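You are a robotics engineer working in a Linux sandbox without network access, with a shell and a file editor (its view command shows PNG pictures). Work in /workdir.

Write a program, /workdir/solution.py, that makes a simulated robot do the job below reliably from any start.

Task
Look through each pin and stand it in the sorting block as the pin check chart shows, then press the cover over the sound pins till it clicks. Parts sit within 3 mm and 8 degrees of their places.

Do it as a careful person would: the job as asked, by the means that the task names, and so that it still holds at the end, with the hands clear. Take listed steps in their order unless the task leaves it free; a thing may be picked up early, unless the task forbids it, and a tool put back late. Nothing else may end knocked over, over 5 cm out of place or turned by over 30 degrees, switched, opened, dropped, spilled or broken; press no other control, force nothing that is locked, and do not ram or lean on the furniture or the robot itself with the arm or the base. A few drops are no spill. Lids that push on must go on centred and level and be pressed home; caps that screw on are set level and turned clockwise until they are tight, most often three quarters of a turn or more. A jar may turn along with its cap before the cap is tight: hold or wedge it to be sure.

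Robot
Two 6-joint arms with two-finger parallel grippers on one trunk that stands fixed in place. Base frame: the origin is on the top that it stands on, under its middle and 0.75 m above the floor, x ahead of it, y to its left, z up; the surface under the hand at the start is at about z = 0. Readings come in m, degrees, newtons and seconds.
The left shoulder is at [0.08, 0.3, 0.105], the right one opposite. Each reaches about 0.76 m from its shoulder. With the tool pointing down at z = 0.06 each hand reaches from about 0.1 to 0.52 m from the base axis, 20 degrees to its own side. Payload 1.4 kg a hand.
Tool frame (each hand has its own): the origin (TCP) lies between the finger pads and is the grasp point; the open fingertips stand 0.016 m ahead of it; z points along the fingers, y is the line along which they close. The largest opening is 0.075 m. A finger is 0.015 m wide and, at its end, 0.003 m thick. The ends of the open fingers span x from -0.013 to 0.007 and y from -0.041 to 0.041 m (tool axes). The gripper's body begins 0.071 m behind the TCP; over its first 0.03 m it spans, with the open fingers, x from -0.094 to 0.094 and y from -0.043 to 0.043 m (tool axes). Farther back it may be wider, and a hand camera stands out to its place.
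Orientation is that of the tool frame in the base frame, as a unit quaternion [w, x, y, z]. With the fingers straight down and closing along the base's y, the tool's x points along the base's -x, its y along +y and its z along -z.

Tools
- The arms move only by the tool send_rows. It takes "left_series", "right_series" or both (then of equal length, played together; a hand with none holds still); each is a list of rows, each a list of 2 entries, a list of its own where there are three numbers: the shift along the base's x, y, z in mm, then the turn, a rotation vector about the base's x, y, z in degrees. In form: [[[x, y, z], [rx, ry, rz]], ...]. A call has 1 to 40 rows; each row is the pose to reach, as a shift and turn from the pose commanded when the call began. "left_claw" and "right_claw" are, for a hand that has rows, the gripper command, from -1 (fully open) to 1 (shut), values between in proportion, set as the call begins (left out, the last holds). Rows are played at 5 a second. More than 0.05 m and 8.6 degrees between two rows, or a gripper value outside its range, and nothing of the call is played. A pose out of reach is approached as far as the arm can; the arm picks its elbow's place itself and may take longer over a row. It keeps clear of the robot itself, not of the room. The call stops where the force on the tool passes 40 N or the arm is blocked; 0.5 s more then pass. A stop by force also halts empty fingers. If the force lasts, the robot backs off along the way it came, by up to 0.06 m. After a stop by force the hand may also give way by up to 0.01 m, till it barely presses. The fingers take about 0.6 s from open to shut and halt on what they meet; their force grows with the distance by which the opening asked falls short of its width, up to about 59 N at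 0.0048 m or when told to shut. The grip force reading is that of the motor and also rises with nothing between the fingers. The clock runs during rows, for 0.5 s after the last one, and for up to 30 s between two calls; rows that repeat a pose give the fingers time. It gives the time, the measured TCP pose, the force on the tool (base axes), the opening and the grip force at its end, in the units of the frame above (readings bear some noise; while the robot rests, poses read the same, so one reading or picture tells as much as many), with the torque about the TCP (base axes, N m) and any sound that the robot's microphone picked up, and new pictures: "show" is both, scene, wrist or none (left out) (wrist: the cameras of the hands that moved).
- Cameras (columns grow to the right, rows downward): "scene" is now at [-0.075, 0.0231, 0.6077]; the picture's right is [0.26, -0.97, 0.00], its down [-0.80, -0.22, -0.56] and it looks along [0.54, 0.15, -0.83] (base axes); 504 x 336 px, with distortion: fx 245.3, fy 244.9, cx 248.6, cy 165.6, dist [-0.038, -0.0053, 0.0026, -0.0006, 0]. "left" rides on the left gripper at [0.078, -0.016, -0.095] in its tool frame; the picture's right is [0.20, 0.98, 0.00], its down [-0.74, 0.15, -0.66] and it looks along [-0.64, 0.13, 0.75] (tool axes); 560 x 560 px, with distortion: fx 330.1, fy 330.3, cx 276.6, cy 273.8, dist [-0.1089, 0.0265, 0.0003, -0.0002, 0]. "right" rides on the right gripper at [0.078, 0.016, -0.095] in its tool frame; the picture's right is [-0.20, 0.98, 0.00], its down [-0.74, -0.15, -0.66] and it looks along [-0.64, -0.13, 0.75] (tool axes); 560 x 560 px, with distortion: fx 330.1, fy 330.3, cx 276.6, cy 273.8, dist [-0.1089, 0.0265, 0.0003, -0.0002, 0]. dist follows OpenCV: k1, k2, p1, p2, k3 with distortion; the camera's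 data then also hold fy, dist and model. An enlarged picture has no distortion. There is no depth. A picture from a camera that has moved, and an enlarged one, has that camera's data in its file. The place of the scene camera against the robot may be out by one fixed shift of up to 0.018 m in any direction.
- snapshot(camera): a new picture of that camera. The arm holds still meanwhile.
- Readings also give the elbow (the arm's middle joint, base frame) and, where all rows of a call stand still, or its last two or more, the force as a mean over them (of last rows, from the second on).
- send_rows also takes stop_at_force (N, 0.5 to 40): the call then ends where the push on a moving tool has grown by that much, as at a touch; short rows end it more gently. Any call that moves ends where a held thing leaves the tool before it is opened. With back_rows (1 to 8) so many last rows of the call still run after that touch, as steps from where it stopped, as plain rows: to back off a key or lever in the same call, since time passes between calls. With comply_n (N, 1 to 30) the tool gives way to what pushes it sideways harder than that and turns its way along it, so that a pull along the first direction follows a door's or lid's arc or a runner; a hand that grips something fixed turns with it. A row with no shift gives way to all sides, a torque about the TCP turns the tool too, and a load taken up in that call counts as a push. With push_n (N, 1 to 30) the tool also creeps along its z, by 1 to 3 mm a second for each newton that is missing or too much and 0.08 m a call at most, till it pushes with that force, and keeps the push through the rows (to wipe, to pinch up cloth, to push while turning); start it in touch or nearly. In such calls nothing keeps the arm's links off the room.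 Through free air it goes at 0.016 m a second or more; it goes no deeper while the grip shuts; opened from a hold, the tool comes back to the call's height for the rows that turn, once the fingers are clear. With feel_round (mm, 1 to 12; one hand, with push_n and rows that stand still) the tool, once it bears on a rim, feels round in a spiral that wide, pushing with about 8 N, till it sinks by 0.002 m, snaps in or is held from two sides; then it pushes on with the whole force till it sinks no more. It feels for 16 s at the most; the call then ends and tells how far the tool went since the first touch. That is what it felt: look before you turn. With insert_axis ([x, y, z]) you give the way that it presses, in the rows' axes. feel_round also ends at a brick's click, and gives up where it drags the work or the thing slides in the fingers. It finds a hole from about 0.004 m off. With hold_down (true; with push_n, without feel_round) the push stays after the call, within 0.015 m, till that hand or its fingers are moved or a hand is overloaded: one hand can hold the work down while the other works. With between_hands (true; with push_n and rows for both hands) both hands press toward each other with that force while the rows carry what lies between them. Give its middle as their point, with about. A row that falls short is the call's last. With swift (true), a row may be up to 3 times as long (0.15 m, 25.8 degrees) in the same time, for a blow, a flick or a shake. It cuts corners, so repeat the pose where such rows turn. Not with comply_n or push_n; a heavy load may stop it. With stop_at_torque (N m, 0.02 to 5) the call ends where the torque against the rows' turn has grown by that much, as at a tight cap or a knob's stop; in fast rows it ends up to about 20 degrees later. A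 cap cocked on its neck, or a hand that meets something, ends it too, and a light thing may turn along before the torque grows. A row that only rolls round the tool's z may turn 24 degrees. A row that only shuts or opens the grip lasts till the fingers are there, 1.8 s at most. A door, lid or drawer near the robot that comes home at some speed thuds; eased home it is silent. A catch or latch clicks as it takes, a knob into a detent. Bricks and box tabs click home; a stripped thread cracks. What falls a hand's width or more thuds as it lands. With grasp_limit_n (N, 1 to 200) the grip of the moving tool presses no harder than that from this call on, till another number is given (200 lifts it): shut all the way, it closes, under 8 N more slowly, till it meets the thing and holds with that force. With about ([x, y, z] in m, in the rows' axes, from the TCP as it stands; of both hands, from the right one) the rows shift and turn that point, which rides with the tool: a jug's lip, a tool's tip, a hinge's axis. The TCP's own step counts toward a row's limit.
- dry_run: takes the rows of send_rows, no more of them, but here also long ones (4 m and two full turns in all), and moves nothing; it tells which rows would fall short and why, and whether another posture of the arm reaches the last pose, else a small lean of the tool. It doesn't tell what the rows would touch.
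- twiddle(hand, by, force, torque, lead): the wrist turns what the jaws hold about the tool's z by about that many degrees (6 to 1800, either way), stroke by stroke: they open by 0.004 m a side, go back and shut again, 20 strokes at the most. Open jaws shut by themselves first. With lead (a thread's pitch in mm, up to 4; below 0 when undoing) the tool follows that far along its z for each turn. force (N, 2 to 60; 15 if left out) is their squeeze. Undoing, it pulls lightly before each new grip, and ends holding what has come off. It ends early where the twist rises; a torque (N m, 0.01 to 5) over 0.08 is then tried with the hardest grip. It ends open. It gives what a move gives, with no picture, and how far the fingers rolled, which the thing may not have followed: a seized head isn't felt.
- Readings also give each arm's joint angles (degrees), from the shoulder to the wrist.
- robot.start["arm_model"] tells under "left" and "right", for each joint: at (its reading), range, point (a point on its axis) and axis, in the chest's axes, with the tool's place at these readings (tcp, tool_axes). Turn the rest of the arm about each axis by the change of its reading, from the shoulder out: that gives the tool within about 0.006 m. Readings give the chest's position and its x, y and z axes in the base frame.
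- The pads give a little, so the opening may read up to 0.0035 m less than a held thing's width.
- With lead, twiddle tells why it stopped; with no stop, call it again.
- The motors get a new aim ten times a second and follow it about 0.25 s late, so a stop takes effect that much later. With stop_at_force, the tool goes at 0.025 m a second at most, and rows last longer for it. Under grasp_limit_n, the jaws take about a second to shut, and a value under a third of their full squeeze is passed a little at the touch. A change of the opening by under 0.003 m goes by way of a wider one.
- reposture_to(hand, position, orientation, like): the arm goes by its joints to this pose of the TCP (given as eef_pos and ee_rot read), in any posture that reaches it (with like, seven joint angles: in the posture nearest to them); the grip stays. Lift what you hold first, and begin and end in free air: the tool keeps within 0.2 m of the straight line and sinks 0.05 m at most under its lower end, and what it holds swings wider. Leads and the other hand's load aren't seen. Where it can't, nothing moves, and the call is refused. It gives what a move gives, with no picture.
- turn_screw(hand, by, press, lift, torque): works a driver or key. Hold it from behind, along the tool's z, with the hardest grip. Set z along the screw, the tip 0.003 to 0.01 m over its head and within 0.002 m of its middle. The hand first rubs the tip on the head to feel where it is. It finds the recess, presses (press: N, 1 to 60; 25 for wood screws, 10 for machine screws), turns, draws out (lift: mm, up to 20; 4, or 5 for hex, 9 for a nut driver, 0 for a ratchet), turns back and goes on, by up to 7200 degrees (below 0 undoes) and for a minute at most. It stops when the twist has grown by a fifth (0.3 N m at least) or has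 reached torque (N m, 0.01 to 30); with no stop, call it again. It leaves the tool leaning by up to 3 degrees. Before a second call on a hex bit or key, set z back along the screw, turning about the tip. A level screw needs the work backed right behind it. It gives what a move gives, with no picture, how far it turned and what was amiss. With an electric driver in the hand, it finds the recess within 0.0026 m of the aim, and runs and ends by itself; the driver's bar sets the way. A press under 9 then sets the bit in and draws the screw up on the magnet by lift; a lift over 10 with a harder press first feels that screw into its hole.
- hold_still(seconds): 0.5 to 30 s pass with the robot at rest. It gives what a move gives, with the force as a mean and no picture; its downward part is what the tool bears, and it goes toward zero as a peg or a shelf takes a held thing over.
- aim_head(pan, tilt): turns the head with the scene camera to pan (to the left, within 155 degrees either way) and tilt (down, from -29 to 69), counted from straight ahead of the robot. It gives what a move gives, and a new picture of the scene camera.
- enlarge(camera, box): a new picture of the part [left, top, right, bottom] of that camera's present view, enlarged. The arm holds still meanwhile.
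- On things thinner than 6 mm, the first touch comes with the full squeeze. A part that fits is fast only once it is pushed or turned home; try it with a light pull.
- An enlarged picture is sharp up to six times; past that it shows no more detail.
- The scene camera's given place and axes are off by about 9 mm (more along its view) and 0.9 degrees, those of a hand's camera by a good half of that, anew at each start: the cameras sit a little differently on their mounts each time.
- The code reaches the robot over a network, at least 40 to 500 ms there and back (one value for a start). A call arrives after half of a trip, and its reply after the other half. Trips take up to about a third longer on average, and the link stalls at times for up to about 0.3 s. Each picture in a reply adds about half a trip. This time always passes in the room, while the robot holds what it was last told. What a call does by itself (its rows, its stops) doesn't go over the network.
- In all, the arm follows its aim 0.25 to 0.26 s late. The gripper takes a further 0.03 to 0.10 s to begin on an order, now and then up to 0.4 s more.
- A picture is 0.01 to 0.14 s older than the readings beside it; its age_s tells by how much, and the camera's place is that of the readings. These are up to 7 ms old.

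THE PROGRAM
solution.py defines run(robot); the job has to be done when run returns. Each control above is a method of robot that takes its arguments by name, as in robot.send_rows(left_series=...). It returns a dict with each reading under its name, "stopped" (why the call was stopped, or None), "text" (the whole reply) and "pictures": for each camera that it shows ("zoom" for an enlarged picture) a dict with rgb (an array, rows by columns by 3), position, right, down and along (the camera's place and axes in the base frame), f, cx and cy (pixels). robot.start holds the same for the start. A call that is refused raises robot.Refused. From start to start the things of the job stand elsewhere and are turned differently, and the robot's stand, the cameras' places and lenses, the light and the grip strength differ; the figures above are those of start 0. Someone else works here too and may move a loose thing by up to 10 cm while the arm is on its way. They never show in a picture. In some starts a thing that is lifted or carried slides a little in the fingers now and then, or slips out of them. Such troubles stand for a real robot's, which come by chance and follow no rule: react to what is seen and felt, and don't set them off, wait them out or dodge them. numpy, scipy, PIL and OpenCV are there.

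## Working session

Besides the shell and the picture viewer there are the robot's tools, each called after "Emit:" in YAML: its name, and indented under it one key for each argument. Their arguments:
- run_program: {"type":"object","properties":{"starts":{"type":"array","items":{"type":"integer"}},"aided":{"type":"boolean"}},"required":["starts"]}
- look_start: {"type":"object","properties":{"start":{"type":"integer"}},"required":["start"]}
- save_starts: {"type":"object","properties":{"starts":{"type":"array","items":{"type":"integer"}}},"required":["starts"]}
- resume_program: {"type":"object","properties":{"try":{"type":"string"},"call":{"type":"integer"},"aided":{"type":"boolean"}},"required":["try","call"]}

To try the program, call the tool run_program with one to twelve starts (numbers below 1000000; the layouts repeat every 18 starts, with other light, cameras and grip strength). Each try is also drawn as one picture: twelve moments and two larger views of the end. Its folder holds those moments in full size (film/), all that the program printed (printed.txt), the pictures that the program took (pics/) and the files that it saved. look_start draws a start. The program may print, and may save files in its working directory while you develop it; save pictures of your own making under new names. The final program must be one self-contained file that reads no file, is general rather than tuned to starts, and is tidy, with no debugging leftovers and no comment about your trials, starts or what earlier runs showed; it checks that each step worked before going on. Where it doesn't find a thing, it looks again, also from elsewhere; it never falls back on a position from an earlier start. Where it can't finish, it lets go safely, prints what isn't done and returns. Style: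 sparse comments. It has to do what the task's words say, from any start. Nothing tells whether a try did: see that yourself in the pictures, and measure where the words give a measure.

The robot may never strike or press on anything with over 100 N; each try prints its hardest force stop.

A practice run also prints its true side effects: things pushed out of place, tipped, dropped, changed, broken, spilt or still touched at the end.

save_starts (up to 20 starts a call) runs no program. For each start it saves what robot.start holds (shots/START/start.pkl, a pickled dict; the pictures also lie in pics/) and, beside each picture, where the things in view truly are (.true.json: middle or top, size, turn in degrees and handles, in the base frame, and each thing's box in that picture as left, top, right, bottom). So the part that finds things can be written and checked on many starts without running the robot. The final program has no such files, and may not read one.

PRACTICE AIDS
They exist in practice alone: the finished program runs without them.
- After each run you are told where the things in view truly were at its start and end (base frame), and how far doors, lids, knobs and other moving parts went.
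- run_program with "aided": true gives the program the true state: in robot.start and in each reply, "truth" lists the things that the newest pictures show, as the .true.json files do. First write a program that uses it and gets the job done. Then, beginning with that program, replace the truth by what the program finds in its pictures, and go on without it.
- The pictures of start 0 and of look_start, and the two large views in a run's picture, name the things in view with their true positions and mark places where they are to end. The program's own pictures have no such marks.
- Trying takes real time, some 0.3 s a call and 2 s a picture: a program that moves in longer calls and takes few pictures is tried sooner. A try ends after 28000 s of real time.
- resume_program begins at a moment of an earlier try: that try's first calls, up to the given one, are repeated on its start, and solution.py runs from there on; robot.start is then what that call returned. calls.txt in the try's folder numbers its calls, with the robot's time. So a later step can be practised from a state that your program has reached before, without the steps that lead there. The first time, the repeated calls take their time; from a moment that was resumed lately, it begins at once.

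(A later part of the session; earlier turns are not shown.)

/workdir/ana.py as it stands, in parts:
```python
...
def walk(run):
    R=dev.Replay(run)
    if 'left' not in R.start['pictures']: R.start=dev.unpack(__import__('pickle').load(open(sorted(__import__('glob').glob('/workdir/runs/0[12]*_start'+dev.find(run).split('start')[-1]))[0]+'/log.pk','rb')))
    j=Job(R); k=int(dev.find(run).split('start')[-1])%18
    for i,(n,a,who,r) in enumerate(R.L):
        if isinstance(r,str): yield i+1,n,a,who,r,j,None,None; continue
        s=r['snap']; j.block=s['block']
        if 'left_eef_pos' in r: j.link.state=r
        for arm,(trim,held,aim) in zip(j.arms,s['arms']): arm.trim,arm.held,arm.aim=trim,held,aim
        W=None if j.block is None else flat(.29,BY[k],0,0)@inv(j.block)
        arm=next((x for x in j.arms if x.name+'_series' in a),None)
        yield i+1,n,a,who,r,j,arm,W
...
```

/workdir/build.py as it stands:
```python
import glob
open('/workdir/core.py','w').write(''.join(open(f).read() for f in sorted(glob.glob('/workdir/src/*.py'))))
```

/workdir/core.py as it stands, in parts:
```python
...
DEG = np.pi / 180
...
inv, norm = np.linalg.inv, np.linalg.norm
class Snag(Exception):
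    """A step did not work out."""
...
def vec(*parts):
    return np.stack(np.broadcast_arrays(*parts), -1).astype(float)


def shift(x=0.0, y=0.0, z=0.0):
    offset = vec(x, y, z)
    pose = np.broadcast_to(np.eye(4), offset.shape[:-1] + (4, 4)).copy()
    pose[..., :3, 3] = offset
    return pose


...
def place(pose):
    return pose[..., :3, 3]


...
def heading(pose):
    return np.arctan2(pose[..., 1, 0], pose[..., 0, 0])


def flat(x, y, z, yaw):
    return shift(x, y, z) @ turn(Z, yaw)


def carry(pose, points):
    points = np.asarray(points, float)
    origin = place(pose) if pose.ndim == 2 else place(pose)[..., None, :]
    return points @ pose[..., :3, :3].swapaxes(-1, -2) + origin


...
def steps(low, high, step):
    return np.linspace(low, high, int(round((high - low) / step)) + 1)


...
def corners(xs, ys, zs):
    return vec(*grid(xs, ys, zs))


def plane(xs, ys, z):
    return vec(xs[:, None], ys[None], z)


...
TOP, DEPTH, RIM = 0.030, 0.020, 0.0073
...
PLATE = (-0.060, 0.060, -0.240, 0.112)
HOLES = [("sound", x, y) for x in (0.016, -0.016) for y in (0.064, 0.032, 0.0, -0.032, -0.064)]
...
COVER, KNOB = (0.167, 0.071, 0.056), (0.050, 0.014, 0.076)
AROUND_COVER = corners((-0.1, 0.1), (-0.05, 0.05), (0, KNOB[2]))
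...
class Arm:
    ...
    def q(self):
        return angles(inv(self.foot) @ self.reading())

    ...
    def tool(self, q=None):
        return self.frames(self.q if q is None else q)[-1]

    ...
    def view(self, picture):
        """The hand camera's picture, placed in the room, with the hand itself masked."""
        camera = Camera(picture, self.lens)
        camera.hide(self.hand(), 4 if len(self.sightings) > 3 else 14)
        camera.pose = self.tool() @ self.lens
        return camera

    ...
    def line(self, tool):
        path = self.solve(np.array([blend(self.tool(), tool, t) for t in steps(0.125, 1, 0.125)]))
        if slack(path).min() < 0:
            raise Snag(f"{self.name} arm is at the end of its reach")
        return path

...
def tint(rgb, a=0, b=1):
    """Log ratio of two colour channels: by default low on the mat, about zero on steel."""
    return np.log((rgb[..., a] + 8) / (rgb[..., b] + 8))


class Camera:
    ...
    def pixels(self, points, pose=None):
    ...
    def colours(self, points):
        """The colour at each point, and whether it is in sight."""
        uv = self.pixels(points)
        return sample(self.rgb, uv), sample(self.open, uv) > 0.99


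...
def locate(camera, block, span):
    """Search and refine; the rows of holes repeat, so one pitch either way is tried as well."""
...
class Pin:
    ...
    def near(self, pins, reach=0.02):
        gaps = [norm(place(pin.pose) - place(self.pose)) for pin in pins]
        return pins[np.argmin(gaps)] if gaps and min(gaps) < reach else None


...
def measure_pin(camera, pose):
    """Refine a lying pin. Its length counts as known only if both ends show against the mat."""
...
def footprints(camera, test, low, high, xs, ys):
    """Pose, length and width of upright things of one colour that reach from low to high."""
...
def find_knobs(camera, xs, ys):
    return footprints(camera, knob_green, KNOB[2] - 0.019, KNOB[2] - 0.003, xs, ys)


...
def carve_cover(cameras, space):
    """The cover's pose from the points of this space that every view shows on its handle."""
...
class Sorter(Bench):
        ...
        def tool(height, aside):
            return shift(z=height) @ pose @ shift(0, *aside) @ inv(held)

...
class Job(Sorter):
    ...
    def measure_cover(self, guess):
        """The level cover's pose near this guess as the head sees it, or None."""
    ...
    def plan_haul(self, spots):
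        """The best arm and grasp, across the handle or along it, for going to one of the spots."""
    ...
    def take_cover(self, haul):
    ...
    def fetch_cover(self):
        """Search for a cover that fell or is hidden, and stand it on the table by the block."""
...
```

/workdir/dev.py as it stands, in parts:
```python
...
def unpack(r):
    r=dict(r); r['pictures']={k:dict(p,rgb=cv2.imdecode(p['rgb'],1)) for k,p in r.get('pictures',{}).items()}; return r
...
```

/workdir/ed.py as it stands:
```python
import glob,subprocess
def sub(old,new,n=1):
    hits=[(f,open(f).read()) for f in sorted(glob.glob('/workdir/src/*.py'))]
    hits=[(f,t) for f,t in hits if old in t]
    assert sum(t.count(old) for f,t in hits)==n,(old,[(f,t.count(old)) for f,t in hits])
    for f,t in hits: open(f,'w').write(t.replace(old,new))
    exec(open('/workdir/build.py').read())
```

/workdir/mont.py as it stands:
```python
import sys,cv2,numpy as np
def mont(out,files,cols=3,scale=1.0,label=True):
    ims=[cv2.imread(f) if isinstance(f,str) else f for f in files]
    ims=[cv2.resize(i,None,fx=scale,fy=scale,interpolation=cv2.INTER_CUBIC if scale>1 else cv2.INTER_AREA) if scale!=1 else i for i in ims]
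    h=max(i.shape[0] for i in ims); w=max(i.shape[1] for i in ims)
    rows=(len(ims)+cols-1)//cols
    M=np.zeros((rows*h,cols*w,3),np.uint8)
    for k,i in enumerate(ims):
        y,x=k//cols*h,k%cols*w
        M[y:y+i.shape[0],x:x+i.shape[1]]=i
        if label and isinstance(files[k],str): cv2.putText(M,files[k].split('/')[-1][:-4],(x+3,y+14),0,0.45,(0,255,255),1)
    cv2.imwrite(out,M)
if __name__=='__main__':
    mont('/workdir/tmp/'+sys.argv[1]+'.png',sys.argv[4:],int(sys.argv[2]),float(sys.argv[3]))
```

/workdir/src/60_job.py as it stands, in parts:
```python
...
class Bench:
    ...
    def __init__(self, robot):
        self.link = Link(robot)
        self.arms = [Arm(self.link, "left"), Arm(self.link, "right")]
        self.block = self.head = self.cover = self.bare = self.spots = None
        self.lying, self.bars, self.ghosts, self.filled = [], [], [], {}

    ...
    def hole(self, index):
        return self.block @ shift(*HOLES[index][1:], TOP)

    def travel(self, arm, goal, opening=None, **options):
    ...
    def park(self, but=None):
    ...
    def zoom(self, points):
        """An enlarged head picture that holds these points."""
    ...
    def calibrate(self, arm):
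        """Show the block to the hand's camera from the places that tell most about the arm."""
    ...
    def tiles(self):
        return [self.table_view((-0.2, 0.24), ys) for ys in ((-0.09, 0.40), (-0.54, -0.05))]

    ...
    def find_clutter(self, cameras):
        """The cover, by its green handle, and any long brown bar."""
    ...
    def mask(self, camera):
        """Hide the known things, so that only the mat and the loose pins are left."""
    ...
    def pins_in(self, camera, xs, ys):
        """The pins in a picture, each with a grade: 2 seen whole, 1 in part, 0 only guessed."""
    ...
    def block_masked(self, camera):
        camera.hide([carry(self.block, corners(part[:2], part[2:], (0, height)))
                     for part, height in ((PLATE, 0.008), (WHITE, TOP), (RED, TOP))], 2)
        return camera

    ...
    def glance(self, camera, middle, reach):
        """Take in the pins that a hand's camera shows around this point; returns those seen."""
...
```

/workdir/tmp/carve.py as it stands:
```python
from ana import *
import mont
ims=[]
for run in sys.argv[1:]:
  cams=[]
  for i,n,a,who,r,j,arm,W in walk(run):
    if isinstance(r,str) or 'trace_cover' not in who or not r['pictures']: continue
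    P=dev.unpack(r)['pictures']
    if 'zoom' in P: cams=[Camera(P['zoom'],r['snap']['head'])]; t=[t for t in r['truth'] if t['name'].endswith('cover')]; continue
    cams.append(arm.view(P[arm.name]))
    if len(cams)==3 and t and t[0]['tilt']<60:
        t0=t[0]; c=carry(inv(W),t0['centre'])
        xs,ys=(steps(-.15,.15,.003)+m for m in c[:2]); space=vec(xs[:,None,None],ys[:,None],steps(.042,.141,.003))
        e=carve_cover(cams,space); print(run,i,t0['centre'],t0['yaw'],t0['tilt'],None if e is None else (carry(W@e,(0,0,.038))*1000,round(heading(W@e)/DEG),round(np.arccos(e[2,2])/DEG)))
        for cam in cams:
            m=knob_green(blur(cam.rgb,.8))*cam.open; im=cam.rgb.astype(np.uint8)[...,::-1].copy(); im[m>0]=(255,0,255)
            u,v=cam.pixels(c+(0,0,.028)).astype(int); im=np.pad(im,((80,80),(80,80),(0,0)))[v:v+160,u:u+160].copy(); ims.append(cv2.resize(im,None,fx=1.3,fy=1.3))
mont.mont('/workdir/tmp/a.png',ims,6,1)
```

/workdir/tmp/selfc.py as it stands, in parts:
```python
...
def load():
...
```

View /workdir/tmp/a.png

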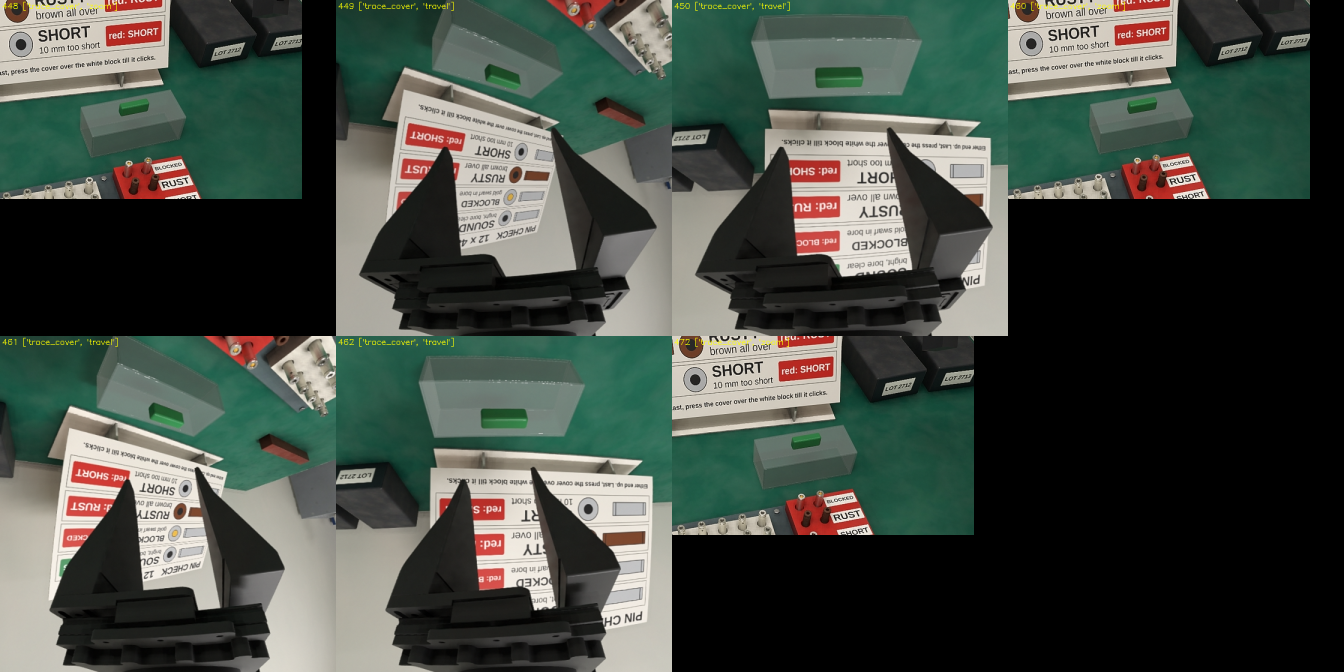

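```bash
cd /workdir; cat > tmp/last.py <<'E'
from ana import *
for run in sys.argv[1:]:
    prev=None
    for i,n,a,who,r,j,arm,W in walk(run):
        if isinstance(r,str): continue
        s=r['snap']
        if len(s['filled'])>=12 and W is not None:
            d=(len(s['filled']),[(tuple((place(W@p)[:2]*1000).round().astype(int).tolist()),round(heading(W@p)/DEG),k,sure,round(f,1)) for p,k,sure,f in s['lying']])
            if d!=prev: print(run[-3:],i,who[-2:],d)
            prev=d
    print([place(W@a.base)*1000 for a in j.arms])
E
python3 tmp/last.py 026_start219 026_start229 026_start228 | cut -c1-260
```

```text
219 316 ['park', 'travel'] (12, [((171, -429), 168, 'short', True, 0.5), ((375, 240), 21, 'sound', False, 0.5)])
219 320 ['pick', 'travel'] (12, [((171, -429), 168, 'short', True, 1.5), ((375, 240), 21, 'sound', False, 0.5)])
219 321 ['pick', 'steer'] (12, [((171, -431), 169, 'short', True, 1.5), ((375, 240), 21, 'sound', False, 0.5)])
219 325 ['pick', 'steer'] (12, [((375, 240), 21, 'sound', False, 0.5)])
219 335 ['park', 'travel'] (13, [((375, 240), 21, 'sound', False, 0.5)])
219 339 ['pick', 'travel'] (13, [((375, 240), 21, 'sound', False, 1.5)])
219 340 ['pick', 'steer'] (13, [((375, 239), 20, 'sound', True, 1.5)])
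219 344 ['pick', 'steer'] (13, [])
219 350 ['lay_down', 'steer'] (13, [((232, 209), -100, 'sound', True, 1.5)])
219 351 ['park', 'travel'] (13, [((232, 209), -100, 'sound', True, 0.8)])
219 355 ['pick', 'travel'] (13, [((232, 209), -100, 'sound', True, 1.8)])
219 356 ['pick', 'steer'] (13, [((233, 212), 79, 'sound', True, 1.8)])
219 360 ['pick', 'steer'] (13, [])
219 371 ['park', 'travel'] (14, [])
219 384 ['park', 'travel'] (14, [((141, -313), -13, 'sound', False, 0)])
219 388 ['scan', 'travel'] (14, [])
219 439 ['park', 'travel'] (14, [((141, -313), -12, 'sound', False, 0)])
[array([  62.8,  296. ,  100.3]), array([  58.6, -300. ,  102.8])]
229 357 ['park', 'travel'] (12, [((129, 218), 32, 'sound', True, 1.5), ((152, -194), 19, 'sound', False, 0.5), ((143, 305), 21, 'sound', False, 0)])
229 361 ['pick', 'travel'] (12, [((129, 218), 32, 'sound', True, 1.5), ((152, -194), 19, 'sound', False, 1.5)])
229 362 ['pick', 'steer'] (12, [((129, 218), 32, 'sound', True, 1.5), ((152, -192), 19, 'sound', True, 1.5)])
229 366 ['pick', 'steer'] (12, [((129, 218), 32, 'sound', True, 1.5)])
229 371 ['lay_down', 'steer'] (12, [((129, 218), 32, 'sound', True, 1.5), ((339, -289), 80, 'sound', True, 1.5)])
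229 372 ['park', 'travel'] (12, [((129, 218), 32, 'sound', True, 1.5), ((339, -289), 80, 'sound', True, 0.8)])
229 376 ['pick', 'travel'] (12, [((129, 218), 32, 'sound', True, 1.5), ((339, -289), 80, 'sound', True, 1.8)])
229 377 ['pick', 'steer'] (12, [((129, 218), 32, 'sound', True, 1.5), ((338, -291), 80, 'sound', True, 1.8)])
229 381 ['pick', 'steer'] (12, [((129, 218), 32, 'sound', True, 1.5)])
229 393 ['park', 'travel'] (13, [((129, 218), 32, 'sound', True, 1.5)])
229 397 ['pick', 'travel'] (13, [((129, 218), 32, 'sound', True, 2.5)])
229 398 ['pick', 'steer'] (13, [((128, 218), 31, 'sound', True, 2.5)])
229 402 ['pick', 'steer'] (13, [])
229 407 ['lay_down', 'steer'] (13, [((286, 269), 100, 'sound', True, 2.5)])
229 408 ['park', 'travel'] (13, [((286, 269), 100, 'sound', True, 1.8)])
229 412 ['pick', 'travel'] (13, [((286, 269), 100, 'sound', True, 2.8)])
229 413 ['pick', 'steer'] (13, [((285, 268), 98, 'sound', True, 2.8)])
229 417 ['pick', 'steer'] (13, [])
229 430 ['park', 'travel'] (14, [])
229 437 ['park', 'travel'] (14, [((30, 224), 90, 'sound', False, 0)])
229 441 ['scan', 'travel'] (14, [])
229 442 ['park', 'travel'] (14, [((29, -384), 130, 'sound', False, 0)])
229 446 ['check_holes', 'zoom'] (14, [])
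229 452 ['park', 'travel'] (14, [((30, 224), 90, 'sound', False, 0)])
[array([  71.6,  296.5,  100. ]), array([  79.2, -301.6,   97.6])]
228 341 ['park', 'travel'] (12, [((145, 37), 150, 'sound', True, 1), ((170, -31), 46, 'sound', True, 1), ((434, -367), 165, 'rusty', False, 0)])
228 345 ['pick', 'travel'] (12, [((145, 37), 150, 'blocked', True, 1), ((170, -31), 46, 'blocked', True, 1), ((434, -367), 165, 'rusty', False, 1)])
228 346 ['pick', 'steer'] (12, [((145, 37), 150, 'blocked', True, 1), ((170, -31), 46, 'blocked', True, 1), ((435, -367), 165, 'blocked', True, 1)])
228 350 ['pick', 'steer'] (12, [((145, 37), 150, 'blocked', True, 1), ((170, -31), 46, 'blocked', True, 1)])
228 355 ['lay_down', 'steer'] (12, [((145, 37), 150, 'blocked', True, 1), ((170, -31), 46, 'blocked', True, 1), ((363, -492), 61, 'blocked', True, 1)])
228 356 ['park', 'travel'] (12, [((145, 37), 150, 'blocked', True, 1), ((170, -31), 46, 'blocked', True, 1), ((363, -492), 61, 'blocked', True, 0.3)])
228 360 ['pick', 'travel'] (12, [((145, 37), 150, 'blocked', True, 1), ((170, -31), 46, 'blocked', True, 1), ((363, -492), 61, 'blocked', True, 1.3)])
228 361 ['pick', 'steer'] (12, [((145, 37), 150, 'blocked', True, 1), ((170, -31), 46, 'blocked', True, 1), ((361, -492), 61, 'blocked', True, 1.3)])
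228 365 ['pick', 'steer'] (12, [((145, 37), 150, 'blocked', True, 1), ((170, -31), 46, 'blocked', True, 1)])
228 374 ['lay_down', 'steer'] (12, [((145, 37), 150, 'blocked', True, 1), ((170, -31), 46, 'blocked', True, 1), ((237, -512), -159, 'sound', True, 1.3)])
228 375 ['park', 'travel'] (12, [((145, 37), 150, 'blocked', True, 1), ((170, -31), 46, 'blocked', True, 1), ((237, -512), -159, 'sound', True, 0.6)])
228 380 ['pick', 'travel'] (12, [((145, 37), 150, 'blocked', True, 1), ((170, -31), 46, 'blocked', True, 1), ((237, -512), -159, 'blocked', True, 1.6)])
228 381 ['pick', 'steer'] (12, [((145, 37), 150, 'blocked', True, 1), ((170, -31), 46, 'blocked', True, 1), ((237, -510), 21, 'blocked', True, 1.6)])
228 385 ['pick', 'steer'] (12, [((145, 37), 150, 'blocked', True, 1), ((170, -31), 46, 'blocked', True, 1)])
228 394 ['lay_down', 'steer'] (12, [((145, 37), 150, 'blocked', True, 1), ((170, -31), 46, 'blocked', True, 1), ((362, -402), -119, 'sound', True, 1.6)])
228 395 ['park', 'travel'] (12, [((145, 37), 150, 'blocked', True, 1), ((170, -31), 46, 'blocked', True, 1), ((362, -402), -119, 'sound', True, 0.9)])
228 399 ['pick', 'travel'] (12, [((145, 37), 150, 'blocked', True, 1), ((170, -31), 46, 'blocked', True, 1), ((362, -402), -119, 'blocked', True, 1.9)])
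228 400 ['pick', 'steer'] (12, [((145, 37), 150, 'blocked', True, 1), ((170, -31), 46, 'blocked', True, 1), ((359, -402), 61, 'blocked', True, 1.9)])
228 404 ['pick', 'steer'] (12, [((145, 37), 150, 'blocked', True, 1), ((170, -31), 46, 'blocked', True, 1)])
228 413 ['lay_down', 'steer'] (12, [((145, 37), 150, 'blocked', True, 1), ((170, -31), 46, 'blocked', True, 1), ((239, -620), 41, 'sound', True, 1.9)])
228 414 ['park', 'travel'] (12, [((145, 37), 150, 'blocked', True, 1), ((170, -31), 46, 'blocked', True, 1), ((239, -620), 41, 'sound', True, 1.2)])
228 418 ['pick', 'travel'] (12, [((145, 37), 150, 'blocked', True, 1), ((170, -31), 46, 'blocked', True, 1), ((239, -620), 41, 'blocked', True, 2.2)])
228 419 ['pick', 'steer'] (12, [((145, 37), 150, 'blocked', True, 1), ((170, -31), 46, 'blocked', True, 1), ((236, -620), 41, 'blocked', True, 2.2)])
228 423 ['pick', 'steer'] (12, [((145, 37), 150, 'blocked', True, 1), ((170, -31), 46, 'blocked', True, 1)])
228 431 ['lay_down', 'steer'] (12, [((145, 37), 150, 'blocked', True, 1), ((170, -31), 46, 'blocked', True, 1), ((149, -603), 41, 'sound', True, 2.2)])
228 432 ['park', 'travel'] (12, [((145, 37), 150, 'blocked', True, 1), ((170, -31), 46, 'blocked', True, 1), ((149, -603), 41, 'sound', True, 1.5)])
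228 436 ['pick', 'travel'] (12, [((145, 37), 150, 'blocked', True, 1), ((170, -31), 46, 'blocked', True, 2), ((149, -603), 41, 'blocked', True, 1.5)])
228 437 ['park', 'travel'] (12, [((146, 40), 150, 'blocked', True, 1), ((171, -28), 45, 'blocked', True, 2), ((149, -603), 41, 'blocked', True, 1.5)])
228 441 ['pick', 'travel'] (12, [((146, 40), 150, 'blocked', True, 2), ((171, -28), 45, 'blocked', True, 2), ((149, -603), 41, 'blocked', True, 1.5)])
228 442 ['pick', 'steer'] (12, [((146, 37), 151, 'blocked', True, 2), ((171, -28), 45, 'blocked', True, 2), ((149, -603), 41, 'blocked', True, 1.5)])
228 446 ['pick', 'steer'] (12, [((171, -28), 45, 'blocked', True, 2), ((149, -603), 41, 'blocked', True, 1.5)])
228 452 ['lay_down', 'steer'] (12, [((171, -28), 45, 'blocked', True, 2), ((149, -603), 41, 'blocked', True, 1.5), ((264, 155), 1, 'blocked', True, 2)])
228 453 ['park', 'travel'] (12, [((171, -28), 45, 'blocked', True, 2), ((149, -603), 41, 'blocked', True, 1.5), ((264, 155), 1, 'blocked', True, 1.3)])
228 457 ['pick', 'travel'] (12, [((171, -28), 45, 'blocked', True, 2), ((149, -603), 41, 'blocked', True, 1.5), ((264, 155), 1, 'blocked', True, 2.3)])
228 459 ['pick', 'steer'] (12, [((171, -28), 45, 'blocked', True, 2), ((149, -603), 41, 'blocked', True, 1.5), ((263, 155), 1, 'blocked', True, 2.3)])
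228 463 ['pick', 'steer'] (12, [((171, -28), 45, 'blocked', True, 2), ((149, -603), 41, 'blocked', True, 1.5)])
228 476 ['park', 'travel'] (13, [((171, -28), 45, 'blocked', True, 2), ((149, -603), 41, 'blocked', True, 1.5)])
228 480 ['pick', 'travel'] (13, [((171, -28), 45, 'blocked', True, 3), ((149, -603), 41, 'blocked', True, 1.5)])
228 481 ['pick', 'steer'] (13, [((169, -31), 45, 'blocked', True, 3), ((149, -603), 41, 'blocked', True, 1.5)])
228 485 ['pick', 'steer'] (13, [((149, -603), 41, 'blocked', True, 1.5)])
228 491 ['lay_down', 'steer'] (13, [((149, -603), 41, 'blocked', True, 1.5), ((264, 191), -119, 'blocked', True, 3)])
228 492 ['park', 'travel'] (13, [((149, -603), 41, 'blocked', True, 1.5), ((264, 191), -119, 'blocked', True, 2.3)])
228 496 ['pick', 'travel'] (13, [((149, -603), 41, 'blocked', True, 1.5), ((264, 191), -119, 'blocked', True, 3.3)])
228 497 ['pick', 'steer'] (13, [((149, -603), 41, 'blocked', True, 1.5), ((262, 191), 61, 'blocked', True, 3.3)])
228 502 ['pick', 'steer'] (13, [((149, -603), 41, 'blocked', True, 1.5)])
228 507 ['lay_down', 'steer'] (13, [((149, -603), 41, 'blocked', True, 1.5), ((280, 353), -79, 'blocked', True, 3.3)])
228 508 ['park', 'travel'] (13, [((149, -603), 41, 'blocked', True, 1.5), ((280, 353), -79, 'blocked', True, 2.6)])
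228 512 ['pick', 'travel'] (13, [((149, -603), 41, 'blocked', True, 2.5), ((280, 353), -79, 'blocked', True, 2.6)])
228 513 ['pick', 'steer'] (13, [((146, -605), 41, 'blocked', True, 2.5), ((280, 353), -79, 'blocked', True, 2.6)])
228 517 ['pick', 'steer'] (13, [((280, 353), -79, 'blocked', True, 2.6)])
228 524 ['lay_down', 'steer'] (13, [((280, 353), -79, 'blocked', True, 2.6), ((272, -421), 61, 'blocked', True, 2.5)])
228 525 ['park', 'travel'] (13, [((280, 353), -79, 'blocked', True, 2.6), ((272, -421), 61, 'blocked', True, 1.8)])
228 529 ['pick', 'travel'] (13, [((280, 353), -79, 'blocked', True, 2.6), ((272, -421), 61, 'blocked', True, 2.8)])
228 530 ['pick', 'steer'] (13, [((280, 353), -79, 'blocked', True, 2.6), ((270, -423), 61, 'blocked', True, 2.8)])
228 534 ['pick', 'steer'] (13, [((280, 353), -79, 'blocked', True, 2.6)])
228 539 ['lay_down', 'steer'] (13, [((280, 353), -79, 'blocked', True, 2.6), ((201, -476), 21, 'blocked', True, 2.8)])
228 540 ['park', 'travel'] (13, [((280, 353), -79, 'blocked', True, 2.6), ((201, -476), 21, 'blocked', True, 2.1)])
228 544 ['pick', 'travel'] (13, [((280, 353), -79, 'blocked', True, 2.6), ((201, -476), 21, 'blocked', True, 3.1)])
228 545 ['pick', 'steer'] (13, [((280, 353), -79, 'blocked', True, 2.6), ((200, -476), 21, 'blocked', True, 3.1)])
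228 549 ['pick', 'steer'] (13, [((280, 353), -79, 'blocked', True, 2.6)])
228 554 ['lay_down', 'steer'] (13, [((280, 353), -79, 'blocked', True, 2.6), ((290, -421), 61, 'blocked', True, 3.1)])
228 555 ['park', 'travel'] (13, [((280, 353), -79, 'blocked', True, 2.6), ((290, -421), 61, 'blocked', True, 2.4)])
228 559 ['pick', 'travel'] (13, [((280, 353), -79, 'blocked', True, 2.6), ((290, -421), 61, 'blocked', True, 3.4)])
228 560 ['pick', 'steer'] (13, [((280, 353), -79, 'blocked', True, 2.6), ((288, -422), 61, 'blocked', True, 3.4)])
228 564 ['pick', 'steer'] (13, [((280, 353), -79, 'blocked', True, 2.6)])
228 569 ['lay_down', 'steer'] (13, [((280, 353), -79, 'blocked', True, 2.6), ((148, -531), 21, 'blocked', True, 3.4)])
228 570 ['park', 'travel'] (13, [((280, 353), -79, 'blocked', True, 2.6), ((148, -531), 21, 'blocked', True, 2.7)])
228 575 ['scan', 'travel'] (13, [((280, 353), -79, 'blocked', True, 2.6), ((146, -530), 21, 'blocked', True, 2.7)])
228 583 ['scan', 'travel'] (13, [((278, 354), 100, 'blocked', True, 2.6), ((146, -530), 21, 'blocked', True, 2.7)])
228 591 ['scan', 'travel'] (13, [((278, 354), 100, 'blocked', True, 2.6), ((147, -530), 21, 'blocked', True, 2.7)])
228 610 ['park', 'travel'] (13, [((278, 354), 100, 'blocked', True, 2.6), ((147, -531), 21, 'blocked', True, 2.7), ((53, -395), 173, 'sound', False, 0)])
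228 614 ['check_holes', 'zoom'] (13, [((278, 354), 100, 'blocked', True, 2.6), ((147, -531), 21, 'blocked', True, 2.7)])
228 618 ['scan', 'travel'] (13, [((278, 354), 100, 'blocked', True, 2.6), ((146, -530), 21, 'blocked', True, 2.7)])
[array([  50.7,  298.8,  102.6]), array([  63.9, -297.2,  101.1])]
```

```bash
cd /workdir; cat > tmp/foot.py <<'E'
from ana import *
import mont
ims=[]
for run,xy,calls in (('026_start219',(.144,-.313),(374,384)),('026_start229',(.147,.306),(349,358)),('026_start229',(.147,.306),(431,437))):
    for i,n,a,who,r,j,arm,W in walk(run):
        if not calls[0]<=i<=calls[1] or isinstance(r,str): continue
        P=dev.unpack(r)['pictures']
        for k,p in P.items():
            if k=='zoom': cam=Camera(p,r['snap']['head'])
            elif arm and k==arm.name: cam=arm.view(p)
            else: continue
            c=carry(inv(W),(*xy,.006)); u,v=cam.pixels(c).astype(int); h,w=cam.open.shape
            if not(0<u<w and 0<v<h): continue
            j.cover=r['snap']['cover']; j.mask(j.block_masked(cam))
            found=[(g,(place(W@q.pose)[:2]*1000).round().tolist()) for g,q in j.pins_in(cam,*(steps(-.1,.1,.0015)+m for m in c[:2]))]
            print(run,i,who[-2:],found)
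            im=cam.rgb.copy(); im[cam.open==0]=im[cam.open==0]*.7+(0,0,70); im=np.pad(im.astype(np.uint8)[...,::-1],((70,70),(70,70),(0,0)))[v:v+140,u:u+140]
            im=cv2.resize(im,None,fx=1.6,fy=1.6); cv2.putText(im,str(i),(3,14),0,.5,(0,255,255),1); ims.append(im)
mont.mont('/workdir/tmp/a.png',ims,5,1)
E
python3 tmp/foot.py
```

```text
026_start219 374 ['table_view', 'zoom'] []
026_start219 377 ['scan', 'travel'] [(1, [143.0, -310.0])]
026_start219 378 ['scan', 'travel'] [(2, [142.0, -316.0])]
026_start219 383 ['scan', 'travel'] [(1, [141.0, -312.0])]
026_start229 432 ['table_view', 'zoom'] []
026_start229 436 ['scan', 'travel'] [(2, [144.0, 307.0])]
```

View /workdir/tmp/a.png

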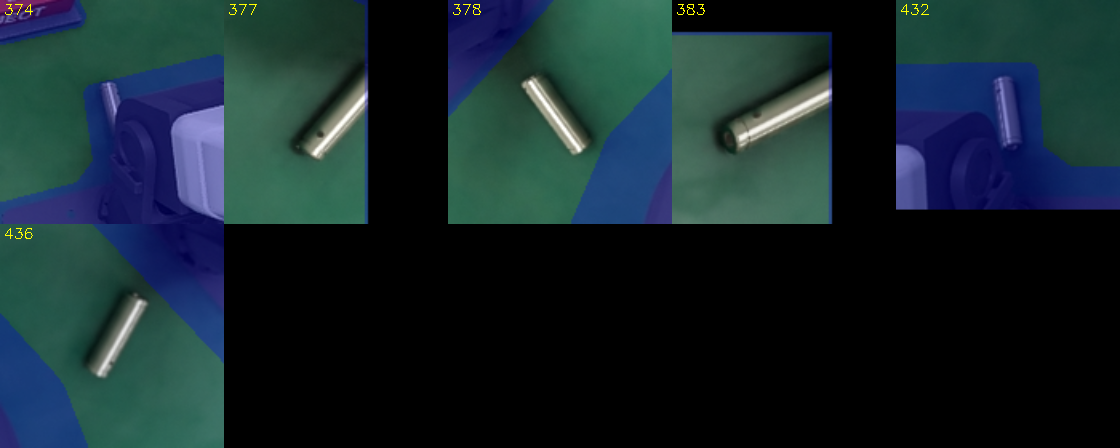

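```bash
cd /workdir; cat > tmp/rust.py <<'E'
import os; os.environ['OMP_NUM_THREADS']='1'
from ana import *
import glob,pickle
out=[]
for d in sorted(g for r in sys.argv[2:] for g in glob.glob('/workdir/runs/'+r+'*')):
    white={}; nt=0; reds=None
    for i,n,a,who,r,j,arm,W in walk(d):
        if isinstance(r,str) or W is None or not r['pictures']: continue
        tag=who[-2:]
        if not(tag in(['pick','travel'],['calibrate','travel']) or (tag[0] in('tiles','table_view') and nt<8)): continue
        P=dev.unpack(r)['pictures']
        cam,name=(Camera(P['zoom'],r['snap']['head']),'head') if 'zoom' in P else (arm.view(P[arm.name]),arm.name)
        if name=='head': nt+=1
        if tag[0]=='calibrate' or (name=='head' and nt<3):
            rgb,seen=cam.colours(carry(j.block,corners([0],steps(-.07,.07,.004),[TOP])))
            if seen.sum()>10: white.setdefault(name,[]).append(np.median(rgb[seen],0))
        if tag[0]=='calibrate': continue
        for pose,kind,sure,f in r['snap']['lying']:
            if name!='head' and norm(place(pose)-place(arm.tool()))>.12: continue
            if not cam.colours(place(pose)[None])[1][0]: continue
            pin=measure_pin(cam,pose)
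            if pin is None or not pin.whole: continue
            rgb,seen=cam.colours(carry(pin.pose,plane(steps(-.015,.015,.0004),steps(-.003,.003,.0004),0)))
            mat,ms=cam.colours(carry(pin.pose,plane(steps(-.03,.03,.001),np.r_[-.02:-.01:.001,.01:.02:.001],0)))
            out.append(dict(run=d[-12:],i=i,cam=name,xy=place(W@pin.pose)[:2],body=rgb[seen],mat=np.median(mat[ms],0),white=white))
pickle.dump(out,open(sys.argv[1],'wb')); print(len(out))
E
(python3 tmp/rust.py tmp/ru1.pk 026 016 > tmp/s1.txt 2>&1 &); python3 tmp/rust.py tmp/ru2.pk 020 021 018; sleep 25; cat tmp/s1.txt; python3 - <<'E'
import pickle,numpy as np,cv2
from core import tint
D=pickle.load(open('/workdir/tmp/ru1.pk','rb'))+pickle.load(open('/workdir/tmp/ru2.pk','rb'))
keys=sorted({(d['run'],d['cam']) for d in D}); im=np.full((720,1400,3),255,np.uint8)
for d in D:
    x=keys.index((d['run'],d['cam']))*1380//len(keys)+10; b=d['body']; w=np.median(d['white'][d['cam']],0) if d['cam'] in d['white'] else np.ones(3)*200
    c=dict(head=(0,0,0),left=(255,0,0),right=(0,0,255))[d['cam']]
    cv2.circle(im,(x,int(240-300*np.median(tint(b)))),2,c,-1)
    cv2.circle(im,(x,int(640-300*(np.median(tint(b))-tint(w)))),2,c,-1)
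for y0 in(240,640):
    for v in(0,.25,.5): cv2.line(im,(0,int(y0-300*v)),(1400,int(y0-300*v)),(0,160,0),1)
cv2.imwrite('/workdir/tmp/a.png',im)
for d in D:
    if d['run'].endswith('228') and np.median(tint(d['body']))>.12: print(d['i'],d['cam'],(d['xy']*1000).round(),np.median(d['body'],0),round(np.median(tint(d['body'])),2),d['mat'],np.median(d['white'][d['cam']],0))
E
```

```text
1097
1232
30 head [367.  58.] [124.43115  84.62402  61.71875] 0.35 [ 46.14258 112.78125  85.65234] [254.73608 254.66504 246.01733]
31 head [ 434. -367.] [108.1543    70.15869   49.748047] 0.39 [33.31836  93.200195 69.26318 ] [254.73608 254.66504 246.01733]
50 head [367.  58.] [124.20703  84.61133  61.76953] 0.35 [ 46.177734 113.11865   85.87207 ] [254.73608 254.66504 246.01733]
51 head [ 434. -367.] [108.259766  70.041016  49.90918 ] 0.39 [32.95117 92.99219 69.0625 ] [254.73608 254.66504 246.01733]
72 head [367.  58.] [124.68506   84.67676   61.800293] 0.35 [ 46.260742 112.81641   85.66406 ] [254.73608 254.66504 246.01733]
73 head [ 434. -367.] [108.66797   70.77734   50.359375] 0.39 [32.89502 93.5166  69.35986] [254.73608 254.66504 246.01733]
208 right [366.  59.] [88.99609 71.79297 58.65625] 0.21 [ 60.569336 123.25     112.625   ] [220.12866 254.68408 254.84277]
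345 right [ 435. -367.] [86.03418  65.887695 53.      ] 0.24 [26.1875   84.052734 70.990234] [220.12866 254.68408 254.84277]
360 right [ 361. -492.] [81.302734 63.064453 50.29883 ] 0.22 [ 45.40625  102.33789   89.924805] [220.12866 254.68408 254.84277]
380 right [ 238. -511.] [67.84375  52.691406 42.56201 ] 0.21 [40.742188 87.125    78.70703 ] [220.12866 254.68408 254.84277]
399 right [ 359. -402.] [88.21631  70.03418  57.210938] 0.21 [ 70.97266 129.59619 122.53027] [220.12866 254.68408 254.84277]
418 right [ 236. -620.] [81.6875   63.9209   51.476074] 0.21 [37.73047  97.04639  83.950195] [220.12866 254.68408 254.84277]
512 right [ 146. -605.] [45.929688 37.208008 29.080078] 0.18 [23.296875 59.01172  50.296875] [220.12866 254.68408 254.84277]
529 right [ 271. -423.] [62.81836 49.5166  39.09375] 0.21 [35.75879 85.8125  72.44531] [220.12866 254.68408 254.84277]
544 right [ 201. -475.] [70.59375  55.654297 44.50293 ] 0.22 [27.916992 74.4043   63.03125 ] [220.12866 254.68408 254.84277]
559 right [ 288. -421.] [66.97461  52.746094 42.24707 ] 0.22 [36.99707 86.71484 73.83545] [220.12866 254.68408 254.84277]
```

View /workdir/tmp/a.png

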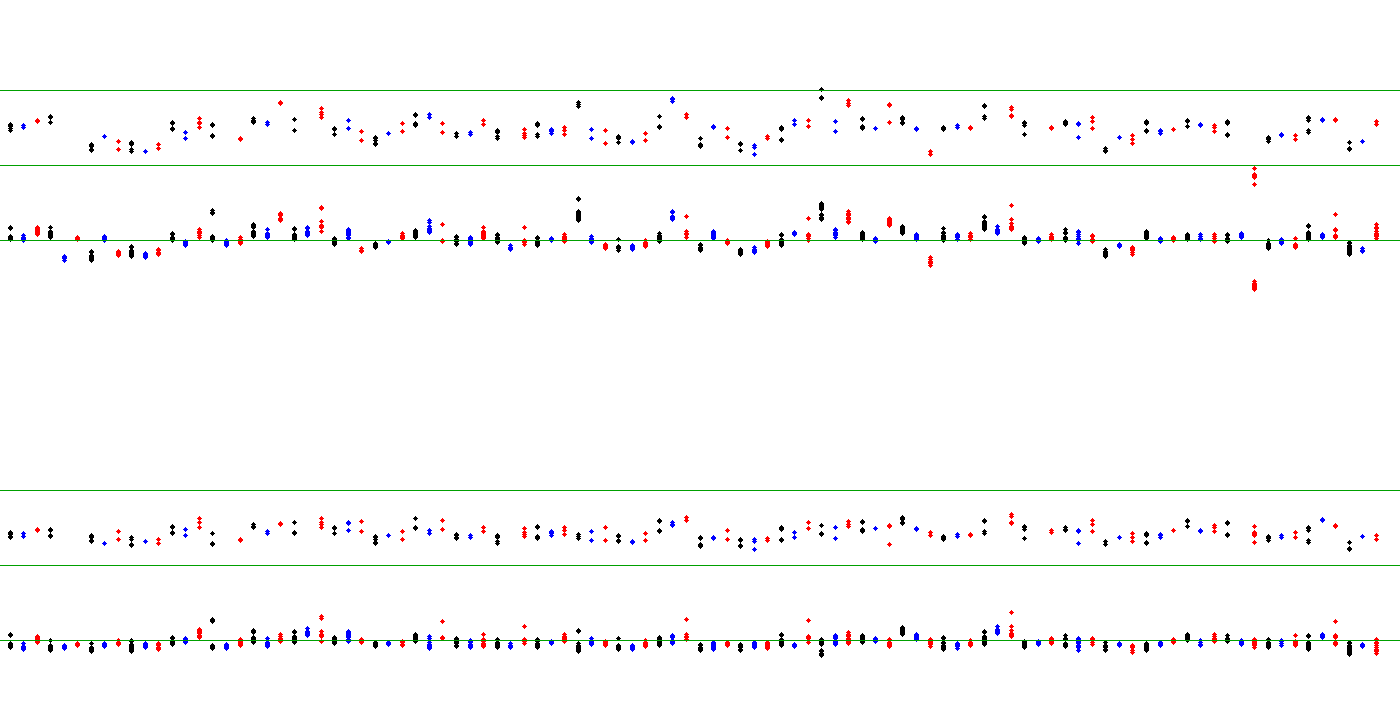

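```bash
cd /workdir; cat > tmp/cast.py <<'E'
import os; os.environ['OMP_NUM_THREADS']='1'
from ana import *
import glob,pickle
def cast(camera,block):
    rgb,seen=camera.colours(carry(block,plane(steps(-.028,.028,.001),steps(-.076,.076,.001),TOP)))
    good=seen&(rgb.max(-1)<245)&(rgb.min(-1)>60)
    return np.median(tint(rgb)[good]) if good.sum()>50 else np.nan
out={}
for d in sorted(g for r in sys.argv[2:] for g in glob.glob('/workdir/runs/'+r+'*')):
    nt=0
    for i,n,a,who,r,j,arm,W in walk(d):
        if i>60: break
        if isinstance(r,str) or W is None or not r['pictures']: continue
        tag=who[-2:]
        if not(tag==['calibrate','travel'] or (tag[0]=='check_holes' and not nt)): continue
        P=dev.unpack(r)['pictures']
        cam,name=(Camera(P['zoom'],r['snap']['head']),'head') if 'zoom' in P else (arm.view(P[arm.name]),arm.name)
        if name=='head': nt+=1
        elif len(out.get((d[-12:],name),[]))<3: out.setdefault((d[-12:],name),[]).append(np.nan); continue
        out.setdefault((d[-12:],name),[]).append(cast(cam,j.block))
pickle.dump(out,open(sys.argv[1],'wb'))
E
(python3 tmp/cast.py tmp/ca1.pk 026 016 > tmp/s1.txt 2>&1 &); python3 tmp/cast.py tmp/ca2.pk 020 021 018; sleep 5; python3 - <<'E'
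import pickle,numpy as np,cv2
from core import tint
D=pickle.load(open('/workdir/tmp/ru1.pk','rb'))+pickle.load(open('/workdir/tmp/ru2.pk','rb'))
C=pickle.load(open('/workdir/tmp/ca1.pk','rb'))|pickle.load(open('/workdir/tmp/ca2.pk','rb'))
v=[]
for d in D:
    c=C.get((d['run'],d['cam']))
    if c: v.append(np.median(tint(d['body']*(np.exp(-np.nanmedian(c)),1,1))))
v=np.array(v); print(len(v),np.isnan(v).sum(),np.percentile(v[v<.2],[0,1,50,99,100]).round(3),np.percentile(v[v>=.2],[0,1,50,99,100]).round(3))
print(np.percentile([np.nanmax(c)-np.nanmin(c) for c in C.values()],[50,90,100]).round(3), np.percentile([np.nanmedian(c) for c in C.values()],[0,5,50,95,100]).round(3))
E
```

```text
2329 0 [-0.066 -0.055 -0.021  0.016  0.083] [0.298 0.304 0.346 0.4   0.412]
[0.006 0.025 0.066] [-0.135 -0.025  0.021  0.085  0.133]
```

```bash
cd /workdir; python3 - <<'E'
from ed import sub
# white balance
sub('''    def __init__(self, picture, pose=None):
        self.rgb = np.asarray(picture["rgb"], np.float32)
''','''    def __init__(self, picture, pose=None, cast=0.0):
        self.rgb = (picture["rgb"] * np.exp([-cast, 0, 0])).astype(np.float32)
''')
sub('''def spot_block(camera):''','''def colour_cast(camera, block):
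    """The tint that a camera gives to the white block, where it is not overexposed."""
    top = plane(steps(-0.028, 0.028, 0.001), steps(-0.076, 0.076, 0.001), TOP)
    rgb, seen = camera.colours(carry(block, top))
    good = seen & (rgb.max(-1) < 245) & (rgb.min(-1) > 60)
    return float(np.median(tint(rgb)[good])) if good.sum() > 50 else 0.0


def spot_block(camera):''')
sub('''        self.barred, self.lost = [], False
''','''        self.barred, self.lost, self.cast = [], False, 0.0
''')
sub('''        camera = Camera(picture, self.lens)
''','''        camera = Camera(picture, self.lens, self.cast)
''')
sub('''        return Camera(reply["pictures"]["zoom"], self.head.pose)''','''        return Camera(reply["pictures"]["zoom"], self.head.pose, self.cast)''')
sub('''        self.lying, self.bars, self.ghosts, self.filled = [], [], [], {}
''','''        self.lying, self.bars, self.ghosts, self.filled, self.cast = [], [], [], {}, 0.0
''')
sub('''        share, pose, _ = locate(camera, block, 3 * DEG)
        return pose if share > 0.6 else None
''','''        share, camera.pose, _ = locate(camera, block, 3 * DEG)
        if share < 0.6:
            return None
        self.cast = colour_cast(camera, block)
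        return camera.pose
''')
sub('''            share, pose, spread = locate(camera, self.block, span)
            if share > 0.7:
                arm.calibrate(pose, spread)
''','''            share, camera.pose, spread = locate(camera, self.block, span)
            if share > 0.7:
                arm.calibrate(camera.pose, spread)
                arm.cast += colour_cast(camera, self.block) / len(arm.sightings)
''')
sub('''np.median(shade[body]) > 0.25''','''np.median(shade[body]) > 0.19''')
# scans
sub('''    def glance(self, camera, middle, reach):
        """Take in the pins that a hand's camera shows around this point; returns those seen."""
        self.mask(self.block_masked(camera))
        xs, ys = (steps(-reach, reach, 0.0015) + value for value in middle[:2])
        seen = []
        for grade, pin in self.pins_in(camera, xs, ys):
            if grade == 2 or (grade == 1 and norm(place(pin.pose)[:2] - middle[:2]) < 0.3 * reach):
                known = pin.near(self.lying, 0.025)
                if known is None:
                    self.lying.append(known := pin)
                known.pose, known.length, known.rusty = pin.pose, pin.length, pin.rusty
                known.whole, known.sure = pin.whole, True
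                seen.append(known)
            elif grade == 1 and not pin.near(self.lying, 0.025):
                self.lying.append(pin)
        return seen
''','''    def glance(self, camera, middle, reach):
        """Take in the pins that a hand's camera shows around this point; returns those seen."""
        self.mask(self.block_masked(camera))
        xs, ys = (steps(-reach, reach, 0.0015) + value for value in middle[:2])
        seen = []
        for grade, pin in self.pins_in(camera, xs, ys):
            known, off = pin.near(self.lying, 0.025), norm(place(pin.pose)[:2] - middle[:2])
            if known is None and grade > 0 and not pin.near(self.ghosts, 0.015):
                self.lying.append(pin)
                pin.failures = 0.5
            elif known is None or off > (-1, 0.03, 0.15)[grade]:
                continue
            known = known or pin
            known.pose, known.length, known.rusty = pin.pose, pin.length, pin.rusty
            known.whole, known.sure = pin.whole, True
            seen.append(known)
        return seen
''')
sub('''                self.glance(self.travel(arm, q[best], look=True), point, 0.15)
            if count < len(self.lying) >= len(HOLES) - len(self.filled):
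                return
''','''                self.glance(self.travel(arm, q[best], look=True), point, 0.25)
            fresh = [pin for pin in self.lying if pin.whole and pin not in before]
            if fresh and len(self.lying) >= len(HOLES) - len(self.filled):
                return
''')
sub('''        count = len(self.lying)
''','''        before = list(self.lying)
''')
sub('''            x, y, _ = carry(inv(self.block), place(pose))
            if x > 0.215 or (PLATE[0] < x < PLATE[1] and PLATE[2] < y < PLATE[3]):
                continue
''','''            if not -0.225 < carry(inv(self.block), place(pose))[0] < 0.215:
                continue
            if self.on_plate(place(pose)):
                continue
''')
sub('''    def hole(self, index):
        return self.block @ shift(*HOLES[index][1:], TOP)
''','''    def hole(self, index):
        return self.block @ shift(*HOLES[index][1:], TOP)

    def on_plate(self, points):
        x, y, _ = carry(inv(self.block), points).T
        return np.any((PLATE[0] < x) & (x < PLATE[1]) & (PLATE[2] < y) & (y < PLATE[3]))
''')
# cover
sub('''def find_knobs(camera, xs, ys):
    return footprints(camera, knob_green, KNOB[2] - 0.019, KNOB[2] - 0.003, xs, ys)
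''','''def find_knobs(camera, xs, ys, raised=0.0):
    top = KNOB[2] + raised
    return footprints(camera, knob_green, top - 0.019, top - 0.003, xs, ys)


def refine_knob(camera, near):
    """The pose of the cover whose handle shows about this place, at its height; or None."""
    xs, ys = (steps(-0.06, 0.06, 0.0005) + middle for middle in near[:2])
    knobs = find_knobs(camera, xs, ys, near[2])
    return next((shift(z=near[2]) @ pose for pose, size, _ in knobs if 0.038 < size < 0.06), None)
''')
sub('''        xs, ys = (steps(-0.06, 0.06, 0.0005) + middle for middle in place(guess)[:2])
        knobs = find_knobs(self.zoom(carry(guess, AROUND_COVER)), xs, ys)
        self.cover = next((pose for pose, length, _ in knobs if 0.038 < length < 0.06), self.cover)
''','''        pose = refine_knob(self.zoom(carry(guess, AROUND_COVER)), place(guess))
        self.cover = self.cover if pose is None else pose
''')
sub('''    if len(points) < 150:
        return None
    x, y = np.linalg.eigh(np.cov(points[:, :2].T))[1][:, -1]
    return flat(*points.mean(0), np.arctan2(y, x)) @ shift(z=-(COVER[2] + KNOB[2]) / 2)
''','''    if len(points) < 150:
        return None
    origin = points.mean(0) - (0, 0, (COVER[2] + KNOB[2]) / 2)
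    poses = (refine_knob(camera, origin) for camera in cameras)
    return next((pose for pose in poses if pose is not None), None)
''')
sub('''    def __init__(self, robot):
        super().__init__(robot)
        self.adrift = False

''','')
sub('''    def take_cover(self, haul):''','''    def take_cover(self, haul, level):''')
sub('''self.cover if self.adrift else self.measure_cover(self.cover)''','''self.measure_cover(self.cover) if level else self.cover''')
sub('''COVER_BALLS, 1.3)
        self.adrift = True
''','''COVER_BALLS, 1.3)
''')
sub('''shift(z=-0.003))
        self.adrift = False
''','''shift(z=-0.003))
''')
sub('''            self.take_cover(haul)
            self.set_cover_down''','''            self.take_cover(haul, level=False)
            self.set_cover_down''')
sub('''            self.take_cover(haul)
            self.carry_cover''','''            self.take_cover(haul, level=True)
            self.carry_cover''')
sub('''        self.find_clutter(self.tiles())
        origin = None if self.cover is None else self.measure_cover(self.cover)
        if origin is None:
            self.adrift = True
            raise Snag("the head does not see the cover")
        self.cover = origin
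        haul = self.plan_haul(self.block[None])
        arm = haul.arm
''','''        origin, haul = self.cover, self.plan_haul(self.block[None])
        arm = haul.arm
''')
sub('''    def place_cover(self):''','''    def cover_stands(self):
        """Whether the head finds the cover upright on the mat."""
        last, self.cover = self.cover, None
        self.find_clutter(self.tiles())
        seen = None if self.cover is None else self.measure_cover(self.cover)
        self.cover = next((pose for pose in (seen, self.cover, last) if pose is not None), None)
        return seen is not None and not self.on_plate(carry(seen, COVER_RIM))

    def place_cover(self):''')
sub('''        self.lying, self.link.clicked, patience = [], False, 8
        while patience > 0 and not self.link.clicked:
            patience -= 1 + self.adrift
            try:
                self.park()
                if self.adrift:
                    self.fetch_cover()
                    self.park()
                self.place_cover()
''','''        self.lying, self.link.clicked, patience = [], False, 9
        while patience > 0 and not self.link.clicked:
            patience -= 1
            try:
                self.park()
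                if self.cover_stands():
                    self.place_cover()
                else:
                    patience -= 1
                    self.fetch_cover()
''')
sub('''Haul = namedtuple''','''COVER_RIM = corners(steps(-0.5, 0.5, 0.1), (-0.5, 0.5), [0]) * COVER
Haul = namedtuple''')
E
python3 build.py; awk 'length>100{print FILENAME":"FNR": "$0}' src/*.py; sed -i 's/round(np.arccos(e\[2,2\])\/DEG)/0/' tmp/carve.py; python3 tmp/carve.py 025_start116 022_start116; python3 - <<'E'
from ana import *
for run in ('026_start217','026_start225'):
  for i,n,a,who,r,j,arm,W in walk(run):
    if isinstance(r,str) or 'trace_cover' not in who or not r['pictures']: continue
    P=dev.unpack(r)['pictures']
    if 'zoom' in P: cams=[Camera(P['zoom'],r['snap']['head'])]; c=place(r['snap']['cover']); continue
    cams.append(arm.view(P[arm.name]))
    if len(cams)==3:
        xs,ys=(steps(-.15,.15,.003)+m for m in c[:2]); space=vec(xs[:,None,None],ys[:,None],steps(.042,.141,.003))
        e=carve_cover(cams,space); print(run,i,None if e is None else (carry(W@e,(0,0,.038))*1000,round(heading(W@e)/DEG)))
E
```

```text
025_start116 23 [0.288, -0.018, 0.068] 98.0 0 (array([289. , -17.9,  69.9]), 98, 0)
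025_start116 51 [0.153, -0.017, 0.038] 90.0 0 (array([153.4, -16. ,  39.8]), 90, 0)
025_start116 89 [0.276, 0.016, 0.054] 90.0 20 (array([ 270.2,   15.6,   53.2]), 90, 0)
025_start116 127 [0.304, 0.015, 0.054] 90.0 20 (array([ 315.2,   15.1,   52.7]), 90, 0)
025_start116 163 [0.399, -0.004, 0.038] 95.0 0 (array([401.2,  -4.5,  38.5]), 95, 0)
025_start116 202 [0.29, 0.015, 0.045] 90.0 0 (array([ 292.5,   15.3,   45.5]), 90, 0)
025_start116 239 [0.29, 0.057, 0.055] 90.0 9 (array([ 291.1,   61.8,   56. ]), 96, 0)
022_start116 23 [0.305, 0.024, 0.064] 91.0 21 (array([ 315.8,   28.4,   62.9]), 98, 0)
022_start116 51 [0.137, 0.031, 0.038] 87.0 0 (array([ 137.2,   31.4,   40.3]), 87, 0)
022_start116 70 [0.164, 0.001, 0.038] 90.0 0 (array([ 164.7,    1.5,   39.7]), 90, 0)
026_start217 450 (array([ 434.6, -260.4,   37.4]), 92)
026_start217 462 (array([ 435.2, -260.5,   37.2]), 91)
026_start217 474 (array([ 435.4, -260.2,   37.3]), 90)
026_start217 486 (array([ 435.9, -260.4,   37.2]), 88)
026_start225 500 (array([ 133.5,   18.8,   39.7]), 102)
```

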